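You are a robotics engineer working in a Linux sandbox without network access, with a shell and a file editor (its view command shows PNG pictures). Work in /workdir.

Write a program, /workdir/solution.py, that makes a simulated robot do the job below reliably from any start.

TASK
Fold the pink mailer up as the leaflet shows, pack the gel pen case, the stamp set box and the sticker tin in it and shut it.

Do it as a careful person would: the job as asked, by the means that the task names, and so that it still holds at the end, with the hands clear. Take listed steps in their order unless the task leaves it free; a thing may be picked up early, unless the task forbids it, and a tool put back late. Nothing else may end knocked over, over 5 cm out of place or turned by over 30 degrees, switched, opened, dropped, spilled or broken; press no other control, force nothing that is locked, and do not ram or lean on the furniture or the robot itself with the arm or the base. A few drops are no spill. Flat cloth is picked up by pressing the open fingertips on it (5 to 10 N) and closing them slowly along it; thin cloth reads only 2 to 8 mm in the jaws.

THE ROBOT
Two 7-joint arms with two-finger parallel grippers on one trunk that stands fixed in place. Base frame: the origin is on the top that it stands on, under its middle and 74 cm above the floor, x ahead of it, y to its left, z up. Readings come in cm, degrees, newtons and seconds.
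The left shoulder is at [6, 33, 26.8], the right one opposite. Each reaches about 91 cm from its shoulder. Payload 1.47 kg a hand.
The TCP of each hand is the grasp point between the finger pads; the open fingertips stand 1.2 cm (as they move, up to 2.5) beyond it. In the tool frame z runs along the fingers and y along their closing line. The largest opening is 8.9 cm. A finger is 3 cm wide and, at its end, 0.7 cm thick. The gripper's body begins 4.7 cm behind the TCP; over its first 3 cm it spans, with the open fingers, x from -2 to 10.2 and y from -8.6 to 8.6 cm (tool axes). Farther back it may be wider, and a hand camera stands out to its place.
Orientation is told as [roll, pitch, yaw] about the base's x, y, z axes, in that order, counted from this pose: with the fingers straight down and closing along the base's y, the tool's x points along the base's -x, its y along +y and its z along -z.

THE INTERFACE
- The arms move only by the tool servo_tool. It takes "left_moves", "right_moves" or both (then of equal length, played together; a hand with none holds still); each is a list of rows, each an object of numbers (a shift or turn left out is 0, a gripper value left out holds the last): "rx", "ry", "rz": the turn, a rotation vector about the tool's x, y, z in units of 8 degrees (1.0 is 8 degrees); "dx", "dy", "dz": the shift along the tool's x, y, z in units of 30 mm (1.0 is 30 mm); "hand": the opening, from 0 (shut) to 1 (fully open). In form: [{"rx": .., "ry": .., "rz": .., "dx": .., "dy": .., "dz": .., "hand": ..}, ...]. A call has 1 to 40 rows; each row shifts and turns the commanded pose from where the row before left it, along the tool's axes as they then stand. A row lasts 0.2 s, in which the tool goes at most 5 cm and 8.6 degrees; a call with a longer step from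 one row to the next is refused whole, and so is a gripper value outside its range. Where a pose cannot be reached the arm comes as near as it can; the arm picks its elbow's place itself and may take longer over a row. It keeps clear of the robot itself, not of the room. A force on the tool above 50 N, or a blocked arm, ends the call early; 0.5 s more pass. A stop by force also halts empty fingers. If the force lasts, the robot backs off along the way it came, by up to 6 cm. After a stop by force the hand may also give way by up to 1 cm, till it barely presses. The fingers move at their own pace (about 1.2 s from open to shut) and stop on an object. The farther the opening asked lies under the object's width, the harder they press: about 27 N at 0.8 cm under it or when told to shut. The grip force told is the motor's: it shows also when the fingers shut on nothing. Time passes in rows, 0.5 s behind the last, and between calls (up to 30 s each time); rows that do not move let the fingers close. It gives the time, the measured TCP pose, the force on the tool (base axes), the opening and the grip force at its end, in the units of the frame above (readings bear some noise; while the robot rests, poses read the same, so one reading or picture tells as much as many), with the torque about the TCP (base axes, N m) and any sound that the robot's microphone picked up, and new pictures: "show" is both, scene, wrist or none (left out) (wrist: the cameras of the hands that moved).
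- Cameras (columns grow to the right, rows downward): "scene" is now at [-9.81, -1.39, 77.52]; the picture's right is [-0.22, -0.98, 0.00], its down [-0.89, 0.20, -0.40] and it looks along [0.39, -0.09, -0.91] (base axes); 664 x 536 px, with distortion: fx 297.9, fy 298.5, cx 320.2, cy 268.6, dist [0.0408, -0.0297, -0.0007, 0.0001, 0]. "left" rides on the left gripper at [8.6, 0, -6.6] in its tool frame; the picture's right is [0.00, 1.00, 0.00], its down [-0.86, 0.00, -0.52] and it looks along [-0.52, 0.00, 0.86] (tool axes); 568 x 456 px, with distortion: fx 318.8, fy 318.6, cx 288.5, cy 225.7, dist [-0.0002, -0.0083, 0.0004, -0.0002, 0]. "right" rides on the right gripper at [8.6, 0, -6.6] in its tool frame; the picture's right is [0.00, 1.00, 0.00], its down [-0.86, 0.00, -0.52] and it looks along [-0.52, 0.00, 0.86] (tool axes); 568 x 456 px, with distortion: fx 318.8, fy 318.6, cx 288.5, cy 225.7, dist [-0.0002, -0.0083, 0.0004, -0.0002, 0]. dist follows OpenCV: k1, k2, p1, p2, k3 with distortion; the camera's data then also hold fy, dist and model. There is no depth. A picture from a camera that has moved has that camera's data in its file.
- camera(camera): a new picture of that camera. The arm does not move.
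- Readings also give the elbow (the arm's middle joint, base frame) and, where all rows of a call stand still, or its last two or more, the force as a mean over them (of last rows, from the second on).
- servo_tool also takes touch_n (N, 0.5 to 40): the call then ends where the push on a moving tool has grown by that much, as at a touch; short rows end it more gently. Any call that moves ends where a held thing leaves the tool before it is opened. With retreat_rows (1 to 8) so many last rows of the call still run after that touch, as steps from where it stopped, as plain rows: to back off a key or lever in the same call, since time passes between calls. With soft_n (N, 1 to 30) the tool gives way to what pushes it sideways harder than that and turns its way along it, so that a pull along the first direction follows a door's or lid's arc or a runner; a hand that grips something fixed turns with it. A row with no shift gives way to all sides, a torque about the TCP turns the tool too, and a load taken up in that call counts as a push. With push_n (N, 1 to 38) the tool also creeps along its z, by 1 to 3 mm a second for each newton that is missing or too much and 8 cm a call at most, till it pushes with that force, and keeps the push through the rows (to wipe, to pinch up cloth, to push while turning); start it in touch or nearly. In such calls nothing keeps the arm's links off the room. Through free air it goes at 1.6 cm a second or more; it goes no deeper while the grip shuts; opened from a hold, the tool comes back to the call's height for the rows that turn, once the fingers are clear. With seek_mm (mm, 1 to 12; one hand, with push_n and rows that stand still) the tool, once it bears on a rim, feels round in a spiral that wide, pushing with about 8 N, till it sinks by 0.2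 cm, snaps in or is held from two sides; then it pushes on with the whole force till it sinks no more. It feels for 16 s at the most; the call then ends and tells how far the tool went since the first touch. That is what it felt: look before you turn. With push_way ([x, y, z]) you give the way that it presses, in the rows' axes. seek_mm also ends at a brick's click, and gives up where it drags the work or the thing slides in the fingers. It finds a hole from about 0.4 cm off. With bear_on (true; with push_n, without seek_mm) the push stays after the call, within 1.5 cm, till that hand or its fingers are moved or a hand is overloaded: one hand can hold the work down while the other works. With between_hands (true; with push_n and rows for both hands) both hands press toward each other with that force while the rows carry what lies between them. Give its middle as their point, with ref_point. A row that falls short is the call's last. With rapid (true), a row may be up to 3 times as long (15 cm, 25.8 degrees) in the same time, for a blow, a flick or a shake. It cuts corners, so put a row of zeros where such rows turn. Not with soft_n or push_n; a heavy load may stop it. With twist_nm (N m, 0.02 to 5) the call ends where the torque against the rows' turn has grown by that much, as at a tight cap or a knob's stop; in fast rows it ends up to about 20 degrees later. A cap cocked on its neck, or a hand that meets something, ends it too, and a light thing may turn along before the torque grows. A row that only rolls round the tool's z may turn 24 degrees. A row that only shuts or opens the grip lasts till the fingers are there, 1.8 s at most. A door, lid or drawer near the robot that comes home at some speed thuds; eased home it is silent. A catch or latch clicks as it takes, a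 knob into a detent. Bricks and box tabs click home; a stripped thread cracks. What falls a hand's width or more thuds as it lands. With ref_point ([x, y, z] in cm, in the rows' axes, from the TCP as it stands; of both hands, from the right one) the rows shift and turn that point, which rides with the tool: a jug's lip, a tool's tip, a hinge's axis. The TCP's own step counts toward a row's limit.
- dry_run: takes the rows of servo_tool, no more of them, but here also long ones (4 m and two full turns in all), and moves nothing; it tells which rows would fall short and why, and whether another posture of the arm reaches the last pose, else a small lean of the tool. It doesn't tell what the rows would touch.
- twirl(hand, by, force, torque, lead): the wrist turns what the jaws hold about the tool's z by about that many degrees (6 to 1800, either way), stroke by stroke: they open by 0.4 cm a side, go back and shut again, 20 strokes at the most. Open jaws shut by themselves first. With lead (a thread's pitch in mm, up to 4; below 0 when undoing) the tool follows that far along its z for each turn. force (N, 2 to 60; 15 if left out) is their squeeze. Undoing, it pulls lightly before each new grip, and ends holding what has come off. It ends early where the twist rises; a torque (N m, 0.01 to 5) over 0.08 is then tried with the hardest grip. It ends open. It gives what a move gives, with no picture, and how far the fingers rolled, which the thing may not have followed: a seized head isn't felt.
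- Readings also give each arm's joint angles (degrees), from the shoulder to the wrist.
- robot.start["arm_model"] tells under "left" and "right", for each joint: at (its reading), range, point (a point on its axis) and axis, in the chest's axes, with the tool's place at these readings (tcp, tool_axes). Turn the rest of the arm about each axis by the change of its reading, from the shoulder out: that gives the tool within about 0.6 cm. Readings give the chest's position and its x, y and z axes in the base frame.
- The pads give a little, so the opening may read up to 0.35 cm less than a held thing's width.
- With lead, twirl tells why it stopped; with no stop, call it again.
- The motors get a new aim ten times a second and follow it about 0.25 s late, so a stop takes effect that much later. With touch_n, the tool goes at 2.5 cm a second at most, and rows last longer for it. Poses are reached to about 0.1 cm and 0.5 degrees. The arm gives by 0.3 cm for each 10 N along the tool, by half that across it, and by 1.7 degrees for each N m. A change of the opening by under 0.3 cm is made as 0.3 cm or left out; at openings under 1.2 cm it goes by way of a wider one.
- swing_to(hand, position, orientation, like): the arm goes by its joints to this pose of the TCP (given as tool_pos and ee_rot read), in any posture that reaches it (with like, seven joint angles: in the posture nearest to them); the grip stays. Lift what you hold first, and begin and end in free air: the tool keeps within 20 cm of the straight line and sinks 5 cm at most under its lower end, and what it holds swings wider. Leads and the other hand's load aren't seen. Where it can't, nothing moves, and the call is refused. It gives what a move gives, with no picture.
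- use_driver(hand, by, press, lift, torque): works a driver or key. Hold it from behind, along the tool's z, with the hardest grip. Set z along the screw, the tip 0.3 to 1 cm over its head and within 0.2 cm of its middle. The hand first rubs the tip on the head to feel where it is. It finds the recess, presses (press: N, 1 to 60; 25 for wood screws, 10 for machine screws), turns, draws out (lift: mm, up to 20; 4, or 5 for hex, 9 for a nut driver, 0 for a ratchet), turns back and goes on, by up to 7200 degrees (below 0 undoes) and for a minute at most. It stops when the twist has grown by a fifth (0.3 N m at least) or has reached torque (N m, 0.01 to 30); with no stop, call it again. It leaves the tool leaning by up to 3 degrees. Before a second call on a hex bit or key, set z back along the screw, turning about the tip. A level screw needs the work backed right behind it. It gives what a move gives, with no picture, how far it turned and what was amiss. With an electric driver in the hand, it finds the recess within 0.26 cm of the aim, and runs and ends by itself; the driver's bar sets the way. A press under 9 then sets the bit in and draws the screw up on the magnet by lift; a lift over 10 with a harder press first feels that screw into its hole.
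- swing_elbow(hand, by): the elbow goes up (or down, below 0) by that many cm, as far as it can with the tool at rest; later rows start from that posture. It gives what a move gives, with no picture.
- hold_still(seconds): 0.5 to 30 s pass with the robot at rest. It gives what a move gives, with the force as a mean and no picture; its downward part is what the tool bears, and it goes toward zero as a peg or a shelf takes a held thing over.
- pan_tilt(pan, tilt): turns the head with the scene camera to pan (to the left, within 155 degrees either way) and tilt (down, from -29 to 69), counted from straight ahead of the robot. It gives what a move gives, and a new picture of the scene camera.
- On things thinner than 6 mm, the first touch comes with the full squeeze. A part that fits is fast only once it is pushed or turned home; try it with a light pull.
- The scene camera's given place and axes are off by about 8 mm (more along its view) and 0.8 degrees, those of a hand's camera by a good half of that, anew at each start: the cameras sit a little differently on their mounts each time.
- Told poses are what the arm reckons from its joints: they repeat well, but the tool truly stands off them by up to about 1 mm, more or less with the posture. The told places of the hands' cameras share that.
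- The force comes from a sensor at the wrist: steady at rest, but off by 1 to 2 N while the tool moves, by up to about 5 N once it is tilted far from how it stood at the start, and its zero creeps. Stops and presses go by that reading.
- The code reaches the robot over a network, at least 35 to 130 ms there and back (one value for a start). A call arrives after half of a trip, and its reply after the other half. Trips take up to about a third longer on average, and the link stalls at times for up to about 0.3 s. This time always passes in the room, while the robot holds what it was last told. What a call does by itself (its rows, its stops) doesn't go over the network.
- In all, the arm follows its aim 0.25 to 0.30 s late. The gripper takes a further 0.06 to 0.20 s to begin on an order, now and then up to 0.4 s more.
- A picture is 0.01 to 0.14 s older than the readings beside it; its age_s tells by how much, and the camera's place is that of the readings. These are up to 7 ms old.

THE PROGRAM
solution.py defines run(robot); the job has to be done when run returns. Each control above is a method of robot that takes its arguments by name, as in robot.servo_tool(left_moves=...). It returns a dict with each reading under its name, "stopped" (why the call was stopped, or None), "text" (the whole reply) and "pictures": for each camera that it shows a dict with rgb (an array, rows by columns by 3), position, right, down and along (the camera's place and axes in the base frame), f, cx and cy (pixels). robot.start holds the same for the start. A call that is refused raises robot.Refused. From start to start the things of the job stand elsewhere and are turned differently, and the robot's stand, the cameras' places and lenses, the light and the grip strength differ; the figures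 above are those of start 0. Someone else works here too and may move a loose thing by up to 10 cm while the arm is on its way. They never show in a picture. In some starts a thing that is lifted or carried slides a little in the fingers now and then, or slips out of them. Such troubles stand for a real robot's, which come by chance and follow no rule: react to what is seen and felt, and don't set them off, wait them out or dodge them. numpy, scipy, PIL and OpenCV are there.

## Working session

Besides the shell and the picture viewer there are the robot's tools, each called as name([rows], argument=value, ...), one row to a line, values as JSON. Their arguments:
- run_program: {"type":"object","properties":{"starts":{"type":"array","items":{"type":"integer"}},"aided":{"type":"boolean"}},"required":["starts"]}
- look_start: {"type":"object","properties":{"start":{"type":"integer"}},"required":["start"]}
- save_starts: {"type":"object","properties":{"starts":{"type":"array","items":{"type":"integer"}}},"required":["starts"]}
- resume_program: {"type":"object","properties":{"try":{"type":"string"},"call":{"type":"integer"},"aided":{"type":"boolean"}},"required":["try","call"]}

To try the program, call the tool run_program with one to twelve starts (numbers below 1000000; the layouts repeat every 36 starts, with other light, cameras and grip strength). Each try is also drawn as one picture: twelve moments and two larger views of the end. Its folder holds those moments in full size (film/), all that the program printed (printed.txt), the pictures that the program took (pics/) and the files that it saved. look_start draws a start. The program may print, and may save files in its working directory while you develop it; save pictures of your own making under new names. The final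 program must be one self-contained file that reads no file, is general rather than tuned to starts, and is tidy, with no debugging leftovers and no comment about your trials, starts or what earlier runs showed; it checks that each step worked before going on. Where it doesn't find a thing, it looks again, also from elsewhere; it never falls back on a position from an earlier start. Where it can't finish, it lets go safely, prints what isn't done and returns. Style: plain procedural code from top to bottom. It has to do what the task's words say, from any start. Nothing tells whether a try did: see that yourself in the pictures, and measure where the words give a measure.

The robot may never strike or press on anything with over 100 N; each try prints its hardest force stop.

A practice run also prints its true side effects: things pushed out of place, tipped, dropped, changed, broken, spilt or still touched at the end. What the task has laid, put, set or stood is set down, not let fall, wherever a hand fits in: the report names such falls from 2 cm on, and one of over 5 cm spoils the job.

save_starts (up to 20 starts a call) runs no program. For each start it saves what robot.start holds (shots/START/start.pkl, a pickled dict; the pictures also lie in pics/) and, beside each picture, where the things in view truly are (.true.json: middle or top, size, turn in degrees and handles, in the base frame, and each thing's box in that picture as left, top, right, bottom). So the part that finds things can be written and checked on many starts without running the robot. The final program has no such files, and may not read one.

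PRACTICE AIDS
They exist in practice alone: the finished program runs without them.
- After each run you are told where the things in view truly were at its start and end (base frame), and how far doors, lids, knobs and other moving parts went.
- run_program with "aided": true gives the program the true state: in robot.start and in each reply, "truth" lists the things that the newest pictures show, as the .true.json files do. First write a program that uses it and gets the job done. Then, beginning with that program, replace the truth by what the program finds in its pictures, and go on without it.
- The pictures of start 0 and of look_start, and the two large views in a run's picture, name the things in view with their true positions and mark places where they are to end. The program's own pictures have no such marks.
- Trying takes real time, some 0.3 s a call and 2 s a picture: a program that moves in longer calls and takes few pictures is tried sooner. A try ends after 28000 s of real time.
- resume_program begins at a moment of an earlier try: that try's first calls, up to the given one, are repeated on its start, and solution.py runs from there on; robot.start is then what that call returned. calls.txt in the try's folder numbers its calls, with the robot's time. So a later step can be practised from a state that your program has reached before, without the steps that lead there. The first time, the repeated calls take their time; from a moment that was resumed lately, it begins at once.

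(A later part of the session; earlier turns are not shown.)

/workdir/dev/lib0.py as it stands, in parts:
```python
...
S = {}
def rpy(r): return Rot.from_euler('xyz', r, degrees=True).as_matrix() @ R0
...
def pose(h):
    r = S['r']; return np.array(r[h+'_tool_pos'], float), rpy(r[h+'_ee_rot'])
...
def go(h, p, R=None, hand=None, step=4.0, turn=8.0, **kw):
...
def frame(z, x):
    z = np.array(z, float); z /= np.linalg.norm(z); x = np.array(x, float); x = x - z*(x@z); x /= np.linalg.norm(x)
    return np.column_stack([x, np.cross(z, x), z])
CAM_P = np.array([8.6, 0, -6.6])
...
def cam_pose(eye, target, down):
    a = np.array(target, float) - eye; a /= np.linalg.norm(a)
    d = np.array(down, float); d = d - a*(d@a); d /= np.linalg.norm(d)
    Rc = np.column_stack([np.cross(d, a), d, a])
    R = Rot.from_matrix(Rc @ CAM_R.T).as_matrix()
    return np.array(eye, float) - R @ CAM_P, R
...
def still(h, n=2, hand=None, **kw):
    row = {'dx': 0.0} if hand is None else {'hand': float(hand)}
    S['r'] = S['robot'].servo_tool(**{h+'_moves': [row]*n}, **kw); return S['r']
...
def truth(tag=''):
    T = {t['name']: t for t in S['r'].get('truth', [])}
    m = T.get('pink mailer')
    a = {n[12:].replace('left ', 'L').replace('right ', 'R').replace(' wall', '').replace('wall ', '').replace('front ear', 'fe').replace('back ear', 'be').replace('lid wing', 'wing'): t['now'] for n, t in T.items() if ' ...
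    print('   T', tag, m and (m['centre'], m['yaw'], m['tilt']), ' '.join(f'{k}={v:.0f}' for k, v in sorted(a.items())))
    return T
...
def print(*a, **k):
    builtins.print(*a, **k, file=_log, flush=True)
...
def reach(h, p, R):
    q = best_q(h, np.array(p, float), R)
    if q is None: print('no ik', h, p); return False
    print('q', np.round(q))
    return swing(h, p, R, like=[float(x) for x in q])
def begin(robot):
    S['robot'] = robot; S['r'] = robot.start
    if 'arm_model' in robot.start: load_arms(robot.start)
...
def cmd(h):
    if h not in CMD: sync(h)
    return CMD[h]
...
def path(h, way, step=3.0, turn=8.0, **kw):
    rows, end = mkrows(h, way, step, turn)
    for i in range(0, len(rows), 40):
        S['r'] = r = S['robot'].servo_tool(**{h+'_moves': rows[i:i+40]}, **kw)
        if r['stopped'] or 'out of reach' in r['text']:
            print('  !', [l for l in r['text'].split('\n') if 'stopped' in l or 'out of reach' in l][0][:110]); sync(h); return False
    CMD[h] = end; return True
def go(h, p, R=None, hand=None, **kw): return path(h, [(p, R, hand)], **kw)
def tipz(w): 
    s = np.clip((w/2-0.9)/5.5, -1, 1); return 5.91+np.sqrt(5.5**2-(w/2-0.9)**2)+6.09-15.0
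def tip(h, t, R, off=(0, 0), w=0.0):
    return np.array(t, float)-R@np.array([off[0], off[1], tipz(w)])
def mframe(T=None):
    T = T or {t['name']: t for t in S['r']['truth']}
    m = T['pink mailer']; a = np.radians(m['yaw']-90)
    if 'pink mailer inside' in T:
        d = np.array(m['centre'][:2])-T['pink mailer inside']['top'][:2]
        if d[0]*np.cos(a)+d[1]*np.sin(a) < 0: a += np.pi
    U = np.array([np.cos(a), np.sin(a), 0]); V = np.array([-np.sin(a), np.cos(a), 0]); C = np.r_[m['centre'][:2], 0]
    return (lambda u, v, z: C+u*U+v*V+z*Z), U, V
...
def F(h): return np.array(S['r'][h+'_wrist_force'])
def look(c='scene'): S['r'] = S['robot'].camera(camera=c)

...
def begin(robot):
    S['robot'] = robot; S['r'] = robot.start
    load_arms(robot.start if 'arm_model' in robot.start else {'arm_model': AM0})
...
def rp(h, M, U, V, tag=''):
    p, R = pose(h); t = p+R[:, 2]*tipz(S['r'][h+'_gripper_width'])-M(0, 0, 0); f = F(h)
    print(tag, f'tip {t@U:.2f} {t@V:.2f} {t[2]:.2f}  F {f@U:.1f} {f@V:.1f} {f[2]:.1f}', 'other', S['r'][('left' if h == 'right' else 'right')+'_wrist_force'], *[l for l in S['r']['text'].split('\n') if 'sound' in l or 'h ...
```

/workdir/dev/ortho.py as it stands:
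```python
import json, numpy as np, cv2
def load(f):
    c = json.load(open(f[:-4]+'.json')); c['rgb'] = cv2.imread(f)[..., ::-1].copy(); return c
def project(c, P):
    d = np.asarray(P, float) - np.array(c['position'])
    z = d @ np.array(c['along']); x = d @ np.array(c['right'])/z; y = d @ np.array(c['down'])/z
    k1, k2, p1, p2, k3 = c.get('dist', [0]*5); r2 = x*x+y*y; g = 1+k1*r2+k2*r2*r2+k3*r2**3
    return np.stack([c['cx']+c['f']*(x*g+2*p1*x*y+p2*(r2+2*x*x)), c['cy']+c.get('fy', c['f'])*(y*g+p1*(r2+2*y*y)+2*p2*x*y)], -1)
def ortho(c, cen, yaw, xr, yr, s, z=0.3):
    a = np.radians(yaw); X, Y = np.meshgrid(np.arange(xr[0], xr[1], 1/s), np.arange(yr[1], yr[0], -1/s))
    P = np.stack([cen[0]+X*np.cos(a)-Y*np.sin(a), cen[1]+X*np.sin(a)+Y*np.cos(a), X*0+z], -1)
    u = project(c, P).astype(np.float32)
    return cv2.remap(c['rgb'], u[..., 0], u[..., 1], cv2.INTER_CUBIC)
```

```bash
cd /workdir/dev && cat > mk.py <<'EOF'
# mk.py files... : joins the files into solution.py, with a table that tells the saved starts apart (experiments only)
import sys, glob, pickle, os, numpy as np
cache = pickle.load(open('keys.pkl', 'rb')) if os.path.exists('keys.pkl') else {}
for d in glob.glob('../shots/*'):
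    n = int(d.split('/')[-1])
    if n not in cache:
        im = pickle.load(open(d+'/start.pkl', 'rb'))['pictures']['scene']['rgb']
        cache[n] = [round(float(x), 2) for x in np.r_[im[:268].mean((0, 1)), im[268:].mean((0, 1))]]
pickle.dump(cache, open('keys.pkl', 'wb'))
src = ''.join(open(f).read() for f in sys.argv[1:])
src += '''
KEYS = %r
def which(robot):
    im = robot.start['pictures']['scene']['rgb']; k = np.r_[im[:268].mean((0, 1)), im[268:].mean((0, 1))]
    return min(KEYS, key=lambda n: np.abs(k-KEYS[n]).sum())
''' % cache
open('../solution.py', 'w').write(src)
EOF
python3 - <<'EOF'
import json
for i in [1,37,73,109,145,181]:
    print(i,[(t['centre'],t['yaw']) for t in json.load(open(f'/workdir/shots/{i}/pics/000_scene.true.json'))['things'] if t['name']=='pink mailer'])
EOF
cat > e7.py <<'EOF'
def ang(n):
    return next((t['now'] for t in S['r']['truth'] if t['name'] == 'pink mailer '+n), None)
def cen():
    return next(((t['centre'][:2], t['yaw']) for t in S['r']['truth'] if t['name'] == 'pink mailer'), None)
def crease(robot):
    M, U, V = mframe()
    RL = frame(-Z-0.5*V, V); RR = frame(-Z-0.8*U, -V)
    T = lambda u, z: tip('right', M(u, -4.5, z), RR)
    reach('left', tip('left', M(-3.5, 4, 6), RL), RL); still('left', 1, hand=0)
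    reach('right', T(21, 9), RR); still('right', 1, hand=0); look()
    path('left', [(tip('left', M(-3.5, 4, 0.65), RL), RL), (tip('left', M(3.5, 4, 0.65), RL), RL)], step=1.2); rp('left', M, U, V); truth()
    for i in range(3):
        x = cen()[0][0]
        if x > 40.3: break
        go('left', cmd('left')[0]+U*(41-x), step=1); rp('left', M, U, V); truth()
    go('left', cmd('left')[0]+Z*2)
    M, U, V = mframe()
    path('left', [(tip('left', M(-3.5, 4, 2), RL), RL), (tip('left', M(-3.5, 4, 0.5), RL), RL)], step=1.5)
    path('right', [(T(15.5, 4), RR), (T(14, -1.8), RR), (T(11, -1.8), RR)], step=1.5); rp('right', M, U, V); look(); truth()
    def at(a, r=5.0):
        t = np.radians(a); n = np.array([np.sin(t), -np.cos(t)])
        e = np.array([5.75, 0.15])+r*np.array([np.cos(t), np.sin(t)])+n*0.7
        return T(*e)
    last = -12
    for a in [10, 30, 60, 90, 110, 130]:
        path('right', [(at(x), RR) for x in np.linspace(last, a, int((a-last)/12)+2)]); rp('right', M, U, V, f'{a} front={ang("front wall")}')
        last = max(-12, a-60) if a > 30 else -12
        path('right', [(at(x), RR) for x in np.linspace(a, last, 5)]); rp('right', M, U, V, f'   back to {last} front={ang("front wall")}')
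    look(); truth()
    S['r'] = robot.hold_still(seconds=5); truth()
def friction(robot):
    M, U, V = mframe()
    reach('right', tip('right', M(0, 0, 6), frame(-Z, U)), frame(-Z, U)); look()
    for name, R, w, off in [('open', frame(-Z, U), 8.9, (0, 0)), ('shut', frame(-Z, U), 0, (0, 0)), ('padedge', frame(-Z-0.5*V, U), 8.9, (0, -4.45))]:
        for depth in (0.2, 0.6):
            M, U, V = mframe(); o = (0, 0) if off[1] == 0 else (0, 4.45*np.sign(-R[2, 1]))
            T = lambda u, z: tip('right', M(u, 0, z), R, off=o, w=w)
            go('right', T(0, 2), R, hand=w/8.9); still('right', 1, hand=w/8.9)
            go('right', T(0, 0.3-depth), step=1); c0 = cen(); rp('right', M, U, V, name)
            go('right', T(2 if depth < 0.3 else -2, 0.3-depth), step=0.5); rp('right', M, U, V, f'  {c0} -> {cen()}')
            go('right', cmd('right')[0]+Z*2)
def shape(robot):
    M, U, V = mframe()
    R = frame(-Z, U); c = np.array([36, -4, 10.0])
    reach('right', tip('right', c, R), R)
    RL = frame([0, -1, -0.1], [0, 0, 1])
    eye = c+[0, 16, 8]; reach('left', eye-RL@CAM_P, RL); look('left')
    still('right', 1, hand=0.3); look('left')
    go('right', tip('right', c, R), frame(-Z, -V)); look('left')
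    still('right', 1, hand=0); look('left')
    go('left', cmd('left')[0]+[0, 12, 12]); look('left')
    go('right', tip('right', c, R), R); look('left')
    go('right', tip('right', c, R), frame(-Z, -V), hand=1); still('right', 1, hand=1); look('left')
def lift(robot):
    M, U, V = mframe()
    RL = frame(-Z-0.5*V, V); RR = frame(-Z, -V)
    reach('left', tip('left', M(-0.5, 3, 6), RL), RL)
    reach('right', tip('right', M(13.6, -5, 8), RR), RR); still('right', 1, hand=0); look()
    go('left', tip('left', M(-0.5, 3, 1.0-1.1), RL, w=8.9), RL, step=1.5)
    for push in (0.3, 0.55):
        T = lambda u, z: tip('right', M(u, -4.5, z), RR)
        path('right', [(T(13.6, 2), RR), (T(13.6, -0.1), RR)], step=1.5)
        go('right', T(13.06-push, -0.1), step=0.3); rp('right', M, U, V, 'pushed')
        r0 = 13.06-push-6.45
        for a in [2, 5, 10, 20, 30]:
            t = np.radians(a); go('right', T(6.45+r0*np.cos(t), -0.1+r0*np.sin(t)), step=0.3); rp('right', M, U, V, f'{a} front={ang("front wall")} {cen()}')
        if ang('front wall') > 10: break
def run(robot):
    begin(robot); k = which(robot); print('start', k)
    {1: crease, 37: friction, 73: shape, 109: lift}[k](robot)
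EOF
python3 mk.py lib0.py e7.py
```

```text
1 [([34.3, -18.9, 0.2], 84.0)]
37 [([34.3, -18.9, 0.2], 84.0)]
73 [([34.3, -18.9, 0.2], 84.0)]
109 [([34.3, -18.9, 0.2], 84.0)]
145 [([34.3, -18.9, 0.2], 84.0)]
181 [([34.3, -18.9, 0.2], 84.0)]
```

run_program(starts=[1,37,73,109], aided=true)

```text
start 1: the program ran to its end; ended at 53 s after 27 calls; force stops 1, the hardest at 50 N; side effects: order box is still touched; picture: runs/013_start1/film.png
truly, at the start (base frame, cm): pink mailer middle [34.3, -18.9, 0.2], turned 84.0 degrees; gel pen case middle [21.3, 22.8, 1.4], turned 74.0 degrees; pink mailer inside top [33.9, -18.9, 0.3], turned 84.0 degrees; stamp set box middle [29.5, 20.4, 1.5], turned 74.0 degrees; sticker tin middle [37.6, 18.1, 1.4], turned 74.0 degrees; pink mailer front wall middle [43.3, -19.9, 0.2], turned to 0.0 degrees (shut 90.0, open 0.0); order board middle [29.5, 20.4, 0.3], turned 74.0 degrees; pink mailer right front ear middle [44.5, -8.2, 0.2], turned to -0.0 degrees (shut 90.0, open 0.0); pink mailer left front ear middle [41.9, -31.6, 0.2], turned to -0.0 degrees (shut 90.0, open 0.0); pink mailer right inner wall middle [36.6, 1.2, 0.2], turned to 0.0 degrees (shut 90.0, open 0.0); pink mailer right outer wall middle [35.8, -6.0, 0.2], turned to -0.0 degrees (shut 90.0, open 0.0); pink mailer left outer wall middle [32.8, -31.8, 0.2], turned to -0.0 degrees (shut 90.0, open 0.0); pink mailer right wall top middle [36.2, -2.4, 0.2], turned to 0.0 degrees (shut 90.0, open 0.0); pink mailer back wall middle [25.2, -17.9, 0.2], turned to -0.0 degrees (shut 90.0, open 0.0); pink mailer left wall top middle [32.4, -35.4, 0.2], turned to 0.0 degrees (shut 90.0, open 0.0); pink mailer right back ear middle [26.7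, -6.2, 0.2], turned to 0.0 degrees (shut 90.0, open 0.0)
truly, at the end (base frame, cm): pink mailer middle [38.4, -19.9, 0.2], turned 77.0 degrees; gel pen case middle [21.3, 22.8, 1.4], turned 74.0 degrees; pink mailer inside top [38.1, -19.8, 0.3], turned 77.0 degrees; stamp set box middle [29.5, 20.4, 1.5], turned 74.0 degrees; sticker tin middle [37.6, 18.1, 1.4], turned 74.0 degrees; pink mailer front wall middle [47.3, -21.9, 0.2], turned to 1.0 degrees (shut 90.0, open 0.0); pink mailer right outer wall middle [41.3, -7.2, 0.2], turned to 0.0 degrees (shut 90.0, open 0.0); pink mailer back wall middle [29.6, -17.8, 0.2], turned to 0.0 degrees (shut 90.0, open 0.0); pink mailer left front ear middle [44.6, -33.4, 0.2], turned to 0.0 degrees (shut 90.0, open 0.0); pink mailer right back ear middle [32.3, -6.4, 0.2], turned to 0.2 degrees (shut 90.0, open 0.0); pink mailer right wall top middle [42.2, -3.6, 0.2], turned to 0.0 degrees (shut 90.0, open 0.0); pink mailer right front ear middle [49.8, -10.3, 0.2], turned to 0.0 degrees (shut 90.0, open 0.0); pink mailer right inner wall middle [43.0, -0.1, 0.2], turned to 0.0 degrees (shut 90.0, open 0.0); pink mailer left outer wall middle [35.6, -32.5, 0.2], turned to 0.0 degrees (shut 90.0, open 0.0); pink mailer lid middle [20.9, -15.8, 0.2], turned to -0.0 degrees (shut 90.0, open 0.0); pink mailer right lid wing middle [23.3, -5.2, 0.2], turned to 0.0 degrees (shut 90.0, open 0.0)
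truly, parts that move: pink mailer front wall turns from 90 (shut) to 0 (open) degrees: 0 at the start, -0.3 to 1.2 on the way, 1 at the end; pink mailer right front ear turns from 90 (shut) to 0 (open) degrees: -0 at the start, -0 to -0 on the way, 0 at the end; pink mailer left front ear turns from 90 (shut) to 0 (open) degrees: -0 at the start, -0 to -0 on the way, 0 at the end; pink mailer right inner wall turns from 90 (shut) to 0 (open) degrees: 0 at the start, 0 to 0 on the way, 0 at the end; pink mailer right outer wall turns from 90 (shut) to 0 (open) degrees: -0 at the start, -0 to 0.2 on the way, 0 at the end; pink mailer left outer wall turns from 90 (shut) to 0 (open) degrees: -0 at the start, -0 to -0 on the way, 0 at the end; pink mailer right wall top turns from 90 (shut) to 0 (open) degrees: 0 at the start, 0 to 0 on the way, 0 at the end; pink mailer back wall turns from 90 (shut) to 0 (open) degrees: -0 at the start, -0 to 0.1 on the way, 0 at the end

start 37: the program ran to its end; ended at 35 s after 32 calls; force stops 0; side effects: none; picture: runs/013_start37/film.png
truly, at the start (base frame, cm): pink mailer middle [34.3, -18.9, 0.2], turned 84.0 degrees; gel pen case middle [21.3, 22.8, 1.4], turned 74.0 degrees; pink mailer inside top [33.9, -18.8, 0.3], turned 84.0 degrees; stamp set box middle [29.5, 20.4, 1.5], turned 74.0 degrees; sticker tin middle [37.6, 18.1, 1.4], turned 74.0 degrees; order board middle [29.5, 20.4, 0.3], turned 74.0 degrees; pink mailer right inner wall middle [36.6, 1.2, 0.2], turned to 0.0 degrees (shut 90.0, open 0.0); pink mailer right outer wall middle [35.8, -6.0, 0.2], turned to -0.0 degrees (shut 90.0, open 0.0); pink mailer right front ear middle [44.5, -8.2, 0.2], turned to -0.0 degrees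 (shut 90.0, open 0.0); pink mailer right wall top middle [36.2, -2.4, 0.2], turned to 0.0 degrees (shut 90.0, open 0.0); pink mailer front wall middle [43.3, -19.9, 0.2], turned to 0.0 degrees (shut 90.0, open 0.0); pink mailer right back ear middle [26.7, -6.2, 0.2], turned to 0.0 degrees (shut 90.0, open 0.0); pink mailer back wall middle [25.2, -17.9, 0.2], turned to -0.0 degrees (shut 90.0, open 0.0); pink mailer right lid wing middle [17.6, -6.0, 0.2], turned to 0.0 degrees (shut 90.0, open 0.0); pink mailer left front ear middle [41.9, -31.6, 0.2], turned to -0.0 degrees (shut 90.0, open 0.0); pink mailer left outer wall middle [32.8, -31.8, 0.2], turned to -0.0 degrees (shut 90.0, open 0.0)
truly, at the end (base frame, cm): pink mailer middle [33.8, -19.4, 0.2], turned 83.0 degrees; gel pen case middle [21.3, 22.8, 1.4], turned 74.0 degrees; pink mailer inside top [33.4, -19.4, 0.3], turned 83.0 degrees; stamp set box middle [29.5, 20.4, 1.5], turned 74.0 degrees; sticker tin middle [37.6, 18.1, 1.4], turned 74.0 degrees; pink mailer back wall middle [24.7, -18.3, 0.2], turned to 0.0 degrees (shut 90.0, open 0.0); pink mailer front wall middle [42.8, -20.6, 0.2], turned to 0.1 degrees (shut 90.0, open 0.0); pink mailer left outer wall middle [32.2, -32.3, 0.2], turned to 0.0 degrees (shut 90.0, open 0.0); pink mailer left back ear middle [23.4, -30.1, 0.2], turned to 0.3 degrees (shut 90.0, open 0.0); pink mailer left front ear middle [41.2, -32.3, 0.2], turned to 0.0 degrees (shut 90.0, open 0.0); pink mailer left wall top middle [31.7, -36.0, 0.2], turned to 0.0 degrees (shut 90.0, open 0.0); pink mailer right outer wall middle [35.4, -6.6, 0.2], turned to 0.0 degrees (shut 90.0, open 0.0); pink mailer right back ear middle [26.3, -6.6, 0.2], turned to 0.0 degrees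 (shut 90.0, open 0.0); pink mailer lid middle [15.9, -17.2, 0.2], turned to 0.0 degrees (shut 90.0, open 0.0); pink mailer right front ear middle [44.1, -8.8, 0.2], turned to 0.0 degrees (shut 90.0, open 0.0); pink mailer left inner wall middle [31.3, -39.5, 0.2], turned to 0.0 degrees (shut 90.0, open 0.0)
truly, parts that move: pink mailer right inner wall turns from 90 (shut) to 0 (open) degrees: 0 at the start, 0 to 0 on the way, 0 at the end; pink mailer right outer wall turns from 90 (shut) to 0 (open) degrees: -0 at the start, -0 to 0.1 on the way, 0 at the end; pink mailer right front ear turns from 90 (shut) to 0 (open) degrees: -0 at the start, -0 to -0 on the way, 0 at the end; pink mailer right wall top turns from 90 (shut) to 0 (open) degrees: 0 at the start, 0 to 0 on the way, -0 at the end; pink mailer front wall turns from 90 (shut) to 0 (open) degrees: 0 at the start, 0 to 0.1 on the way, 0.1 at the end; pink mailer right back ear turns from 90 (shut) to 0 (open) degrees: 0 at the start, 0 to 0 on the way, 0 at the end; pink mailer back wall turns from 90 (shut) to 0 (open) degrees: -0 at the start, -0 to -0 on the way, 0 at the end; pink mailer right lid wing turns from 90 (shut) to 0 (open) degrees: 0 at the start, 0 to 0 on the way, 0 at the end

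start 73: the program ran to its end; ended at 27 s after 16 calls; force stops 0; side effects: none; picture: runs/013_start73/film.png
truly, at the start (base frame, cm): pink mailer middle [34.3, -18.9, 0.2], turned 84.0 degrees; gel pen case middle [21.3, 22.8, 1.4], turned 74.0 degrees; pink mailer inside top [33.9, -18.9, 0.3], turned 84.0 degrees; stamp set box middle [29.5, 20.4, 1.5], turned 74.0 degrees; sticker tin middle [37.6, 18.1, 1.4], turned 74.0 degrees; pink mailer right front ear middle [44.5, -8.2, 0.2], turned to -0.0 degrees (shut 90.0, open 0.0); pink mailer front wall middle [43.3, -19.9, 0.2], turned to 0.0 degrees (shut 90.0, open 0.0); pink mailer right outer wall middle [35.8, -6.0, 0.2], turned to -0.0 degrees (shut 90.0, open 0.0); pink mailer right wall top middle [36.2, -2.4, 0.2], turned to 0.0 degrees (shut 90.0, open 0.0); pink mailer right inner wall middle [36.6, 1.2, 0.2], turned to 0.0 degrees (shut 90.0, open 0.0); pink mailer left front ear middle [41.9, -31.6, 0.2], turned to -0.0 degrees (shut 90.0, open 0.0); pink mailer right back ear middle [26.7, -6.2, 0.2], turned to 0.0 degrees (shut 90.0, open 0.0); pink mailer back wall middle [25.2, -17.9, 0.2], turned to -0.0 degrees (shut 90.0, open 0.0); pink mailer left outer wall middle [32.8, -31.8, 0.2], turned to -0.0 degrees (shut 90.0, open 0.0); pink mailer left wall top middle [32.4, -35.4, 0.2], turned to 0.0 degrees (shut 90.0, open 0.0); order board middle [29.5, 20.4, 0.3], turned 74.0 degrees
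truly, at the end (base frame, cm): pink mailer middle [34.3, -18.9, 0.2], turned 84.0 degrees; gel pen case middle [21.5, 22.2, 1.4], turned 74.0 degrees; pink mailer inside top [33.9, -18.9, 0.3], turned 84.0 degrees; stamp set box middle [32.4, 12.4, 1.5], turned 96.0 degrees; sticker tin middle [37.4, 13.3, 1.4], turned 89.0 degrees; pink mailer right wall top middle [36.2, -2.4, 0.2], turned to 0.0 degrees (shut 90.0, open 0.0); pink mailer right outer wall middle [35.8, -6.0, 0.2], turned to -0.0 degrees (shut 90.0, open 0.0); pink mailer right inner wall middle [36.6, 1.2, 0.2], turned to 0.0 degrees (shut 90.0, open 0.0); pink mailer right front ear middle [44.5, -8.2, 0.2], turned to -0.0 degrees (shut 90.0, open 0.0); pink mailer right back ear middle [26.7, -6.2, 0.2], turned to 0.0 degrees (shut 90.0, open 0.0); order board middle [29.6, 19.7, 0.3], turned 74.0 degrees; pink mailer front wall middle [43.3, -19.9, 0.2], turned to 0.0 degrees (shut 90.0, open 0.0); pink mailer back wall middle [25.2, -17.9, 0.2], turned to -0.0 degrees (shut 90.0, open 0.0); pink mailer right lid wing middle [17.6, -6.0, 0.2], turned to 0.0 degrees (shut 90.0, open 0.0); pink mailer lid middle [16.4, -16.9, 0.2], turned to -0.0 degrees (shut 90.0, open 0.0); pink mailer left outer wall middle [32.8, -31.8, 0.2], turned to -0.0 degrees (shut 90.0, open 0.0)
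truly, parts that move: pink mailer right front ear turns from 90 (shut) to 0 (open) degrees: -0 at the start, -0 to -0 on the way, -0 at the end; pink mailer front wall turns from 90 (shut) to 0 (open) degrees: 0 at the start, 0 to 0 on the way, 0 at the end; pink mailer right outer wall turns from 90 (shut) to 0 (open) degrees: -0 at the start, -0 to -0 on the way, -0 at the end; pink mailer right wall top turns from 90 (shut) to 0 (open) degrees: 0 at the start, 0 to 0 on the way, 0 at the end; pink mailer right inner wall turns from 90 (shut) to 0 (open) degrees: 0 at the start, 0 to 0 on the way, 0 at the end; pink mailer left front ear turns from 90 (shut) to 0 (open) degrees: -0 at the start, -0 to -0 on the way, -0 at the end; pink mailer right back ear turns from 90 (shut) to 0 (open) degrees: 0 at the start, 0 to 0 on the way, 0 at the end; pink mailer back wall turns from 90 (shut) to 0 (open) degrees: -0 at the start, -0 to -0 on the way, -0 at the end

start 109: the program ran to its end; ended at 33 s after 19 calls; force stops 0; side effects: order box is still touched; picture: runs/013_start109/film.png
truly, at the start (base frame, cm): pink mailer middle [34.3, -18.9, 0.2], turned 84.0 degrees; gel pen case middle [21.3, 22.8, 1.4], turned 74.0 degrees; pink mailer inside top [33.9, -18.8, 0.3], turned 84.0 degrees; stamp set box middle [29.5, 20.4, 1.5], turned 74.0 degrees; sticker tin middle [37.6, 18.1, 1.4], turned 74.0 degrees; order board middle [29.5, 20.4, 0.3], turned 74.0 degrees; pink mailer front wall middle [43.3, -19.9, 0.2], turned to 0.0 degrees (shut 90.0, open 0.0); pink mailer back wall middle [25.2, -17.9, 0.2], turned to -0.0 degrees (shut 90.0, open 0.0); pink mailer right outer wall middle [35.8, -6.0, 0.2], turned to -0.0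 degrees (shut 90.0, open 0.0); pink mailer right front ear middle [44.5, -8.2, 0.2], turned to -0.0 degrees (shut 90.0, open 0.0); pink mailer right inner wall middle [36.6, 1.2, 0.2], turned to 0.0 degrees (shut 90.0, open 0.0); pink mailer right back ear middle [26.7, -6.2, 0.2], turned to 0.0 degrees (shut 90.0, open 0.0); pink mailer left outer wall middle [32.8, -31.8, 0.2], turned to -0.0 degrees (shut 90.0, open 0.0); pink mailer right wall top middle [36.2, -2.4, 0.2], turned to 0.0 degrees (shut 90.0, open 0.0); pink mailer left front ear middle [41.9, -31.6, 0.2], turned to -0.0 degrees (shut 90.0, open 0.0); pink mailer left back ear middle [24.1, -29.6, 0.2], turned to 0.0 degrees (shut 90.0, open 0.0)
truly, at the end (base frame, cm): pink mailer middle [34.3, -19.1, 0.2], turned 83.0 degrees; gel pen case middle [21.3, 22.8, 1.4], turned 74.0 degrees; pink mailer inside top [33.9, -19.0, 0.3], turned 83.0 degrees; stamp set box middle [29.5, 20.4, 1.5], turned 74.0 degrees; sticker tin middle [37.6, 18.1, 1.4], turned 74.0 degrees; pink mailer front wall middle [43.3, -20.2, 0.3], turned to 3.0 degrees (shut 90.0, open 0.0); pink mailer back wall middle [25.2, -18.0, 0.2], turned to 0.0 degrees (shut 90.0, open 0.0); pink mailer right outer wall middle [35.9, -6.2, 0.2], turned to 0.0 degrees (shut 90.0, open 0.0); pink mailer left front ear middle [41.7, -31.9, 0.3], turned to 0.1 degrees (shut 90.0, open 0.0); pink mailer right back ear middle [26.8, -6.3, 0.2], turned to 0.0 degrees (shut 90.0, open 0.0); pink mailer right front ear middle [44.6, -8.5, 0.3], turned to 0.0 degrees (shut 90.0, open 0.0); pink mailer right wall top middle [36.3, -2.6, 0.2], turned to -0.0 degrees (shut 90.0, open 0.0); pink mailer left outer wall middle [32.6, -31.9, 0.2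], turned to 0.1 degrees (shut 90.0, open 0.0); pink mailer right inner wall middle [36.8, 1.0, 0.2], turned to -0.0 degrees (shut 90.0, open 0.0); pink mailer left back ear middle [23.9, -29.7, 0.2], turned to 0.0 degrees (shut 90.0, open 0.0); pink mailer lid middle [16.3, -16.8, 0.2], turned to -0.0 degrees (shut 90.0, open 0.0)
truly, parts that move: pink mailer front wall turns from 90 (shut) to 0 (open) degrees: 0 at the start, 0 to 18 on the way, 3 at the end; pink mailer back wall turns from 90 (shut) to 0 (open) degrees: -0 at the start, -0 to -0 on the way, 0 at the end; pink mailer right outer wall turns from 90 (shut) to 0 (open) degrees: -0 at the start, -0 to -0 on the way, 0 at the end; pink mailer right front ear turns from 90 (shut) to 0 (open) degrees: -0 at the start, -0 to -0 on the way, 0 at the end; pink mailer right inner wall turns from 90 (shut) to 0 (open) degrees: 0 at the start, 0 to 0 on the way, -0 at the end; pink mailer right back ear turns from 90 (shut) to 0 (open) degrees: 0 at the start, 0 to 0 on the way, 0 at the end; pink mailer left outer wall turns from 90 (shut) to 0 (open) degrees: -0 at the start, -0 to 0.1 on the way, 0.1 at the end; pink mailer right wall top turns from 90 (shut) to 0 (open) degrees: 0 at the start, 0 to 0 on the way, -0 at the end
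```

```bash
cd /workdir; for d in $(ls -d runs/* | tail -4); do echo $d $(stat -c %y $d/film.png); cat $d/log.txt | cut -c1-200; done
```

```text
runs/013_start1 1970-01-01 00:00:00.000000000 +0000
start 1
q [ 59.  16.   1. 130.  51.  19.  98.]
left swing [ 31.35 -13.48   8.17] at [31.39, -13.48, 8.19] [-0.1, -26.6, -96.0] None [62.0, 15.8, -1.6, 129.5, 51.9, 20.0, 97.4]
q [  7.  49.  -3.  66.   9. 103.  99.]
right swing [ 56.22 -25.73  10.89] at [56.17, -25.73, 10.85] [38.6, 0.0, 83.9] None [6.9, 48.6, -3.5, 66.4, 9.0, 103.2, 98.8]
 tip 3.61 3.90 0.93  F -2.3 -0.2 7.0 other [0.0, 0.3, 0.3]
   T  ([38.0, -19.9, 0.2], 81.0, 0) Lfe=0 Louter=0 Rbe=0 Rfe=0 Rinner=0 Router=0 Rtop=0 Rwing=0 back=0 front=0 lid=0
 tip 6.42 3.98 0.93  F -6.2 2.3 14.6 other [-0.1, 0.3, 0.2]
   T  ([39.7, -20.2, 0.2], 80.0, 0) Lfe=0 Louter=0 Rbe=0 Rfe=0 Rinner=0 Router=0 Rtop=0 Rwing=0 back=-0 front=0 lid=0
 tip 7.85 3.96 0.95  F -4.9 1.8 12.3 other [-0.2, 0.4, 0.1]
   T  ([40.3, -20.4, 0.2], 79.0, 0) Lfe=0 Louter=0 Rbe=0 Rfe=0 Rinner=0 Router=0 Rtop=0 Rwing=0 back=0 front=0 lid=-0
 tip 8.50 3.95 0.93  F -3.7 -0.4 8.5 other [-0.1, 0.5, 0.2]
   T  ([40.7, -20.5, 0.2], 79.0, 0) Lfe=0 Louter=0 Rbe=0 Rfe=0 Rinner=0 Router=0 Rtop=0 Rwing=0 back=-0 front=0 lid=0
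  ! stopped in row 5 (left hand): the force on the tool passed its limit at 50 N (the readings are from after the 
 tip 10.93 -4.54 -1.82  F 0.1 0.1 0.1 other [-0.2, -0.3, 0.1]
   T  ([39.1, -20.0, 0.2], 78.0, 0) Lfe=0 Louter=0 Rbe=0 Rfe=0 Rinner=0 Router=-0 Rtop=0 Rwing=0 back=0 front=0 lid=0
10 front=1.2 tip 10.72 -4.56 0.33  F -0.3 0.1 0.4 other [-0.3, -0.2, 0.1]
   back to -12 front=-0.3 tip 10.45 -4.52 -1.56  F 0.0 0.4 0.1 other [-0.3, -0.3, 0.0]
30 front=1.2 tip 10.38 -4.58 1.95  F 0.0 0.5 0.0 other [-0.4, 0.0, 1.3]
   back to -12 front=1.2 tip 10.43 -4.56 -1.58  F 0.3 0.3 0.3 other [-0.4, 0.1, 1.8]
60 front=1.1 tip 8.79 -4.58 4.10  F 0.2 0.5 0.0 other [-0.5, 0.0, 1.3]
   back to 0 front=1.1 tip 10.69 -4.54 -0.56  F 0.4 0.2 0.1 other [-0.6, 0.0, 1.2]
90 front=1.1 tip 6.35 -4.55 5.12  F -0.2 0.4 0.1 other [-0.3, -0.3, 1.2]
   back to 30 front=1.1 tip 10.37 -4.57 2.06  F -0.1 0.5 0.2 other [-0.5, -0.1, 1.3]
110 front=1.1 tip 4.52 -4.51 5.02  F 0.0 0.4 0.1 other [-0.1, -0.4, 1.2]
   back to 50 front=1.1 tip 9.41 -4.49 3.51  F 0.1 0.5 0.0 other [-0.3, -0.3, 1.1]
130 front=1.1 tip 2.93 -4.51 4.41  F 0.2 0.4 0.4 other [-0.1, -0.3, 1.3]
   back to 70 front=1.1 tip 8.10 -4.55 4.53  F 0.1 0.2 0.0 other [-0.3, -0.2, 1.3]
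   T  ([38.4, -19.9, 0.2], 77.0, 0) Lfe=0 Louter=0 Rbe=0 Rfe=0 Rinner=0 Router=0 Rtop=0 Rwing=0 back=-0 front=1 lid=0
   T  ([38.4, -19.9, 0.2], 77.0, 0) Lfe=0 Louter=0 Rbe=0 Rfe=0 Rinner=0 Router=0 Rtop=0 Rwing=0 back=0 front=1 lid=-0
runs/013_start109 1970-01-01 00:00:00.000000000 +0000
start 109
q [ 57.  20.   1. 124.  47.  22.  99.]
left swing [ 34.23 -14.79   8.17] at [34.21, -14.82, 8.2] [0.2, -26.5, -96.0] None [57.4, 19.5, 0.6, 124.1, 47.5, 21.5, 99.4]
q [ 11.   2.  -1. 137.   0.  41. 107.]
right swing [ 47.3  -25.29  10.43] at [47.33, -25.26, 10.39] [0.2, 0.0, 83.8] None [19.4, 1.9, -8.8, 137.2, 0.5, 41.1, 106.4]
pushed tip 13.08 -4.53 0.02  F 5.2 0.0 -0.3 other [-2.9, 5.4, 19.1]
2 front=1.9 ([34.4, -19.0], 84.0) tip 13.06 -4.53 0.20  F 5.6 -0.0 -0.5 other [-2.7, 5.3, 19.2]
5 front=4.3 ([34.4, -19.0], 83.0) tip 13.03 -4.56 0.48  F 5.9 -0.2 -1.2 other [-2.7, 5.4, 18.9]
10 front=8.8 ([34.4, -19.0], 83.0) tip 12.98 -4.55 1.01  F 5.6 -1.4 -2.1 other [-2.9, 5.2, 19.2]
20 front=0.0 ([34.3, -19.0], 83.0) tip 12.40 -4.50 2.05  F 0.3 0.2 -0.4 other [-3.0, 4.8, 19.1]
30 front=0.0 ([34.3, -19.0], 83.0) tip 11.95 -4.45 3.04  F -0.2 -0.2 -0.6 other [-2.9, 5.0, 19.0]
pushed tip 12.97 -4.49 0.07  F 7.2 -0.6 -0.4 other [-2.9, 4.8, 18.9]
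2 front=2.0 ([34.3, -19.1], 83.0) tip 12.92 -4.54 0.24  F 7.9 -0.7 -0.4 other [-2.9, 4.6, 19.1]
5 front=4.6 ([34.3, -19.1], 83.0) tip 12.90 -4.56 0.53  F 7.1 -0.4 -1.0 other [-3.2, 4.8, 18.9]
10 front=8.5 ([34.3, -19.1], 83.0) tip 12.83 -4.54 1.01  F 7.8 -1.6 -1.7 other [-3.1, 4.8, 19.0]
20 front=18.0 ([34.3, -19.1], 83.0) tip 12.50 -4.56 2.11  F 8.5 -1.5 -1.8 other [-3.2, 4.6, 18.9]
30 front=3.0 ([34.3, -19.1], 83.0) tip 11.71 -4.56 2.95  F 0.1 0.2 -0.1 other [-3.2, 4.6, 19.1]
runs/013_start37 1970-01-01 00:00:00.000000000 +0000
start 37
q [ 26. -14.   0. 159.   0.  36.  32.]
right swing [ 34.3  -18.9    8.43] at [34.28, -18.87, 8.39] [-0.2, 0.0, 173.9] None [26.7, -14.3, -0.2, 159.0, 0.2, 35.3, 32.4]
open tip 0.03 0.00 0.30  F -0.7 -1.3 5.7 other [0.0, -0.2, 0.0]
  ([34.3, -18.9], 84.0) -> ([35.6, -19.0], 84.0) tip 1.99 0.05 0.31  F -1.4 -0.0 4.0 other [-0.1, 0.0, 0.1]
open tip -0.00 0.02 0.27  F -5.7 -2.2 16.7 other [0.0, 0.1, 0.0]
  ([35.6, -19.0], 84.0) -> ([34.2, -18.6], 83.0) tip -1.61 0.13 0.25  F 2.8 -0.7 7.8 other [0.1, 0.0, 0.0]
shut tip 0.01 0.05 0.28  F -1.7 -0.9 6.0 other [0.2, 0.0, 0.0]
  ([34.2, -18.6], 83.0) -> ([35.0, -18.7], 83.0) tip 1.99 -0.02 0.30  F -2.8 0.6 6.2 other [0.1, 0.0, 0.1]
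shut tip -0.02 0.03 0.27  F -4.9 -3.4 16.5 other [0.1, 0.1, 0.1]
  ([35.1, -18.7], 83.0) -> ([34.3, -18.4], 83.0) tip -1.53 0.16 0.29  F 4.0 -2.4 11.4 other [0.1, 0.0, 0.2]
padedge tip 0.12 -3.77 2.18  F -2.6 1.6 2.5 other [0.0, 0.0, 0.1]
  ([34.3, -18.5], 83.0) -> ([35.1, -18.9], 83.0) tip 2.08 -3.99 2.15  F -3.1 0.0 0.6 other [0.0, 0.1, 0.1]
padedge tip 0.15 -3.81 1.88  F -2.4 1.6 2.3 other [0.0, 0.0, 0.1]
  ([35.1, -19.2], 83.0) -> ([33.8, -19.4], 83.0) tip -1.92 -3.98 1.74  F -0.9 0.5 2.0 other [0.1, 0.0, 0.0]
runs/013_start73 1970-01-01 00:00:00.000000000 +0000
start 73
q [ 44.  -1.  -0. 137.  -0.  44.  50.]
right swing [36.   -4.   12.43] at [36.0, -4.03, 12.42] [0.1, -0.2, 174.1] None [57.3, -1.1, -13.3, 136.7, -0.2, 44.6, 50.0]
q [ -30.   63.   27.  134. -102.  -58.   -8.]
left swing [36.    6.29  8.79] at [36.13, 8.81, 5.87] [-64.3, 69.3, 14.8] stopped (left hand): the arm was blocked (forearm on something outside); the commanded pose is now the measured one [-86.2, 99
```

```bash
cd /workdir/dev && cat > maps.py <<'EOF'
from ortho import *
import pickle
tiles=[]
import sys
for i in map(int,sys.argv[1:]):
    c=load(f'../shots/{i}/pics/000_scene.png'); s=3.3
    im=ortho(c,[0,0],0,(-25,95),(-95,75),s,z=0)
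    T={}
    for k in ['scene','left','right']:
        for t in json.load(open(f'../shots/{i}/pics/000_{k}.true.json'))['things']: T[t['name']]=t
    px=lambda p:(int((p[0]+25)*s),int((75-p[1])*s))
    m=T['pink mailer'];a=np.radians(m['yaw']-90);R=np.array([[np.cos(a),-np.sin(a)],[np.sin(a),np.cos(a)]])
    half=[(12.4,9.3),(10.7,14.6),(5.9,14.6),(5.3,23.5),(-5.3,23.5),(-5.9,14.6),(-21.2,14.25),(-23.6,8),(-29.7,8)]
    P=np.array(half+[(u,-v) for u,v in half[::-1]])@R.T+m['centre'][:2]
    cv2.polylines(im,[np.array([px(p) for p in P])],True,(255,0,0),1)
    for y,col in ((33,(0,255,0)),(-33,(0,128,255))):
        cv2.circle(im,px((6,y)),int(6.3*s),col,1); cv2.circle(im,px((6,y)),int(72*s),col,1)
    im=np.ascontiguousarray(np.rot90(im)); cv2.putText(im,str(i),(5,20),0,0.7,(255,255,0),2); tiles.append(im)
while len(tiles)%3: tiles.append(tiles[0]*0)
cv2.imwrite('../v/a.png',np.vstack([np.hstack(tiles[k:k+3]) for k in range(0,len(tiles),3)])[...,::-1])
EOF
python3 maps.py 3 7 16 17 19 28 29 30 6 14 11 23
```

```text
(no output)
```

View /workdir/v/a.png

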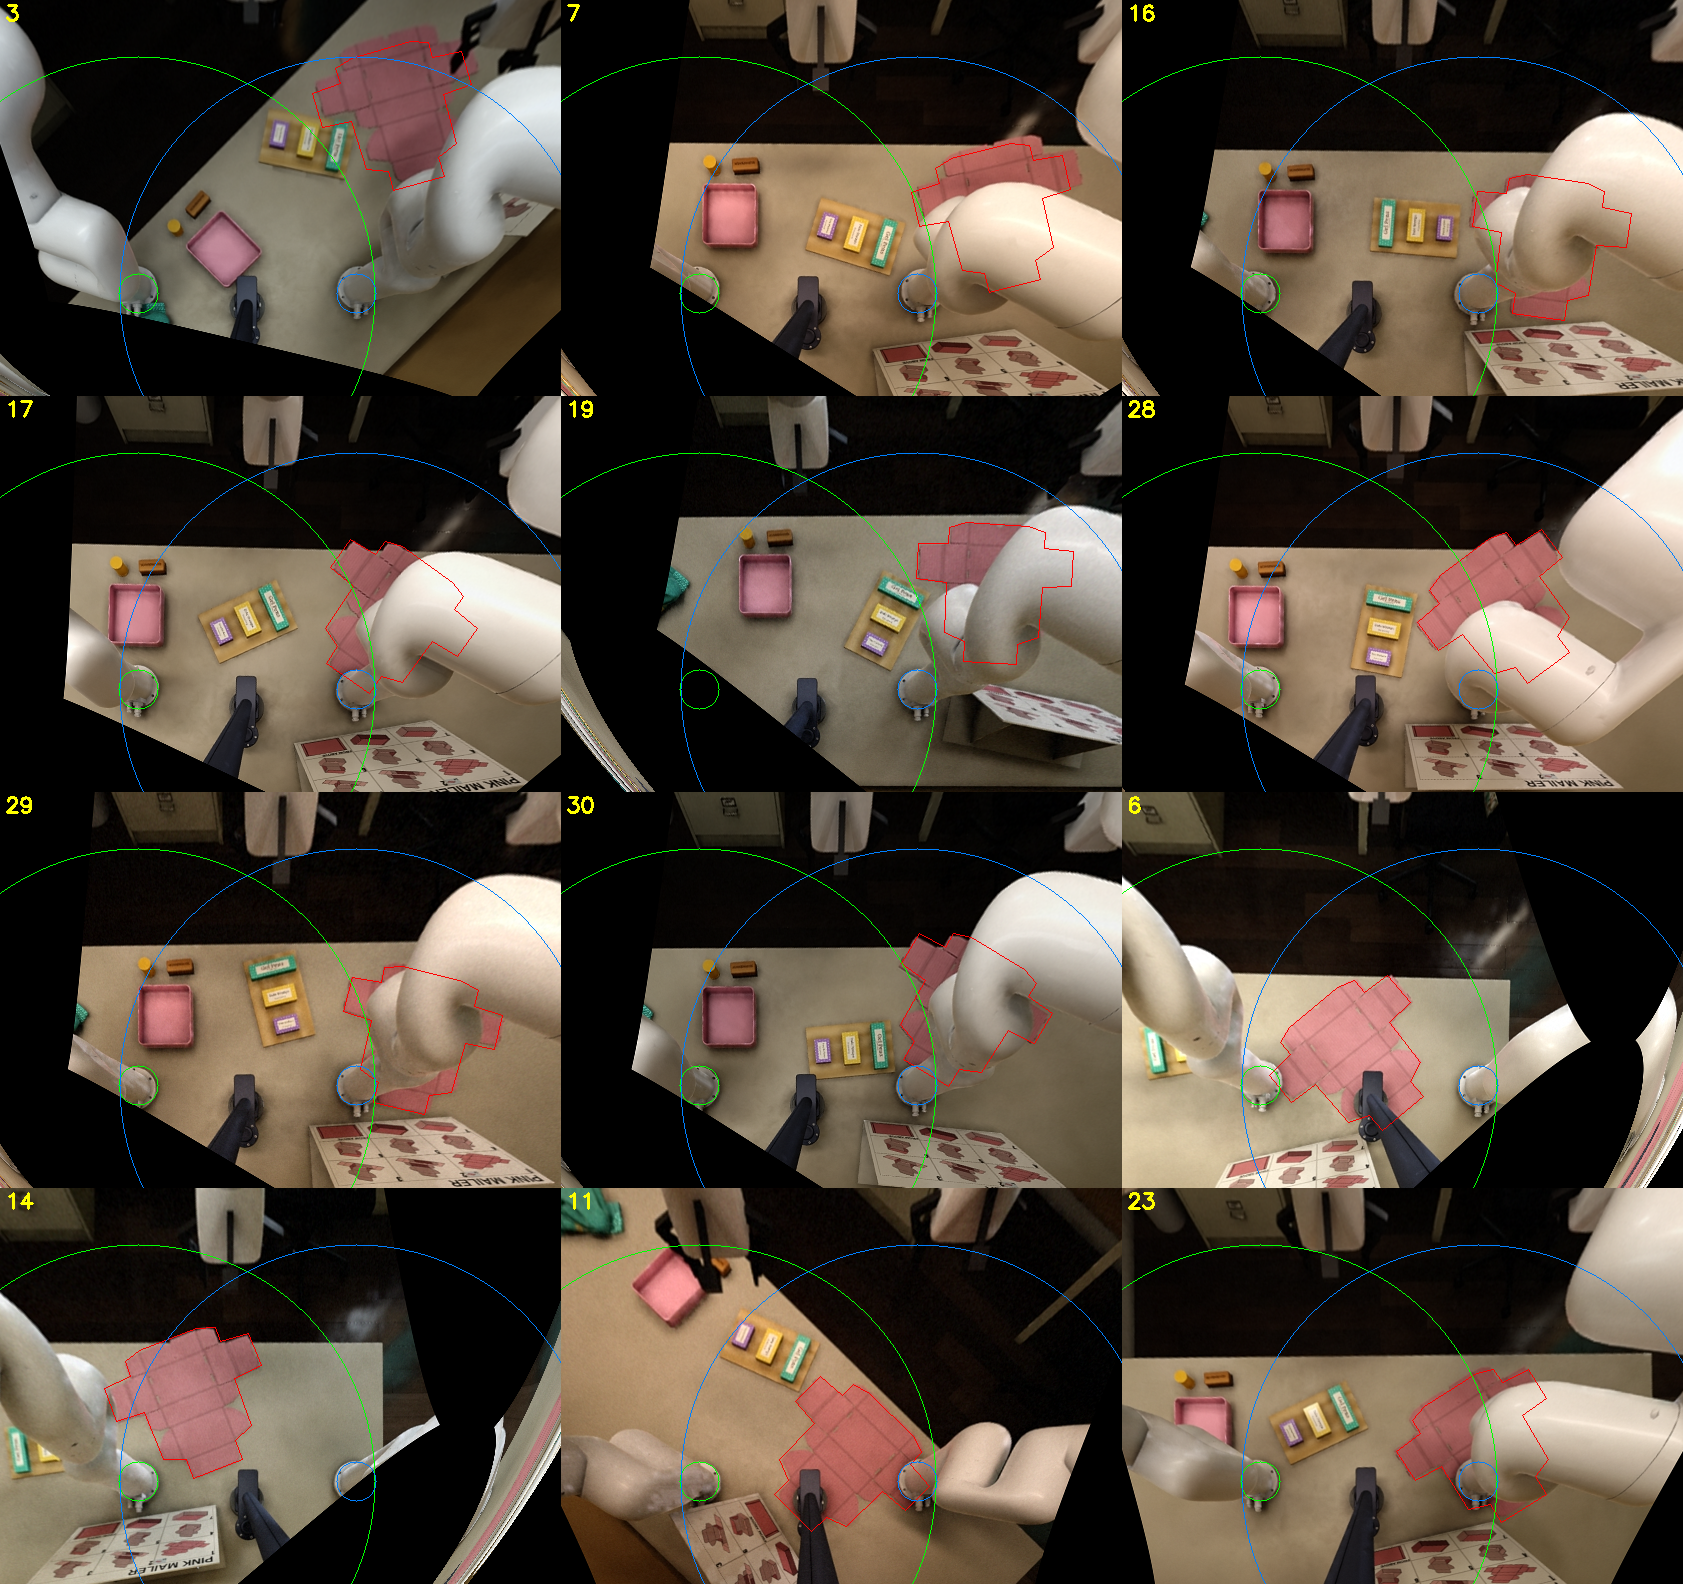

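```bash
cd /workdir/dev && cat >> lib0.py <<'EOF'
def ang(n):
    return next((t['now'] for t in S['r']['truth'] if t['name'] == 'pink mailer '+n), None)
def cen():
    return next(((t['centre'], t['yaw'], t['tilt']) for t in S['r']['truth'] if t['name'] == 'pink mailer'), None)
def rot(a, deg): return Rot.from_rotvec(np.radians(deg)*np.array(a, float)).as_matrix()
EOF
cat > e8.py <<'EOF'
def onehand(robot, squeeze, press, lead):
    M, U, V = mframe(); h = 'right'; v = -3.5
    def P(uA, zA, phi, w, wc=None):
        d = np.cos(np.radians(phi))*U+np.sin(np.radians(phi))*Z; R = frame(np.cross(V, d), V)
        return M(uA, v, zA)+d*(w/2+0.35)-R[:, 2]*tipz(w), R, (w if wc is None else wc)/8.88
    def st(tag):
        p, R = pose(h); w = S['r'][h+'_gripper_width']; d = R[:, 1]*np.sign(R[:, 1]@U); c = p+R[:, 2]*tipz(w)-M(0, 0, 0)
        A = c-d*(w/2+0.35); B = c+d*(w/2+0.35); f = F(h)
        print(tag, f'A {A@U:.2f} {A[2]:.2f} B {B@U:.2f} {B[2]:.2f} w {w} g {S["r"][h+"_gripper_force"]} F {f@U:.1f} {f@V:.1f} {f[2]:.1f} Tv {np.array(S["r"][h+"_ft_torque"])@V:.2f} front {ang("front wall")} {cen()}')
    w = 8.5; uA = 12.4-w-0.35
    p, R, _ = P(uA+0.7, 7, -4, w); reach(h, p, R); look()
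    path(h, [P(uA+0.7, 2, -4, w), P(uA+0.7, 2, -4, w)]); 
    path(h, [P(uA+0.7, 1, -4, w), P(uA+0.7, 0.5, -4, w)], step=0.5); st('down')
    path(h, [P(uA-0.2, 0.5, -4, w)], step=0.3); st('slid'); uA -= 0.2
    dz = press/33+0.05; dphi = press*0.047*1.7
    path(h, [P(uA, 0.3-dz, -2+dphi-lead, w)], step=0.3); st('pressed')
    path(h, [P(uA, 0.3-dz, -2+dphi-lead, w, w-squeeze)]); still(h, 2); st('squeezed')
    a = 5.75-uA
    for th in [4, 8, 16, 24, 32, 40, 50, 60]:
        t = np.radians(th); e = np.array([a+6.65*np.cos(t), 6.65*np.sin(t)-0.3]); ww = np.linalg.norm(e)-0.35; phi = np.degrees(np.arctan2(e[1], e[0]))
        path(h, [P(uA, 0.3-dz*(1-0.4*np.sin(np.radians(phi))**2)+0.2*np.sin(np.radians(phi)), phi+dphi*np.cos(t)-lead, ww, ww-squeeze)], turn=4); st(th)
    go(h, cmd(h)[0]+Z*3+U*1.5, hand=1); still(h, 2); st('released'); look(); truth()
def shape(robot):
    R = frame(-Z, [1, 0, 0]); c = np.array([40, -6, 24.0])
    RL = frame([0, -1, 0], [0, 0, 1])
    go('left', [42, 14, 30], rpy([0, 0, 0]))
    p, R2 = cam_pose(c+[0, 20, 8], c+[0, 0, 6], [0, 0, -1])
    reach('right', tip('right', c, R), R)
    go('left', c+[0, 14, -3], RL); look('left')
    still('right', 1, hand=0); look('left')
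    R = frame(-Z, [0, -1, 0])
    go('right', tip('right', c, R), R); look('left')
    still('right', 1, hand=0.4); look('left')
    still('right', 1, hand=1); look('left')
    go('left', c+[0, 24, 6], RL); look('left')
    R = frame(-Z, [1, 0, 0])
    go('right', tip('right', c, R), R); look('left')
def run(robot):
    begin(robot); k = which(robot); print('start', k)
    if k == 73: return shape(robot)
    onehand(robot, *{1: (0.45, 25, 0.5), 37: (0.7, 30, 0.5), 109: (0.35, 18, 1.0)}[k])
EOF
python3 mk.py lib0.py e8.py
```

```text
(no output)
```

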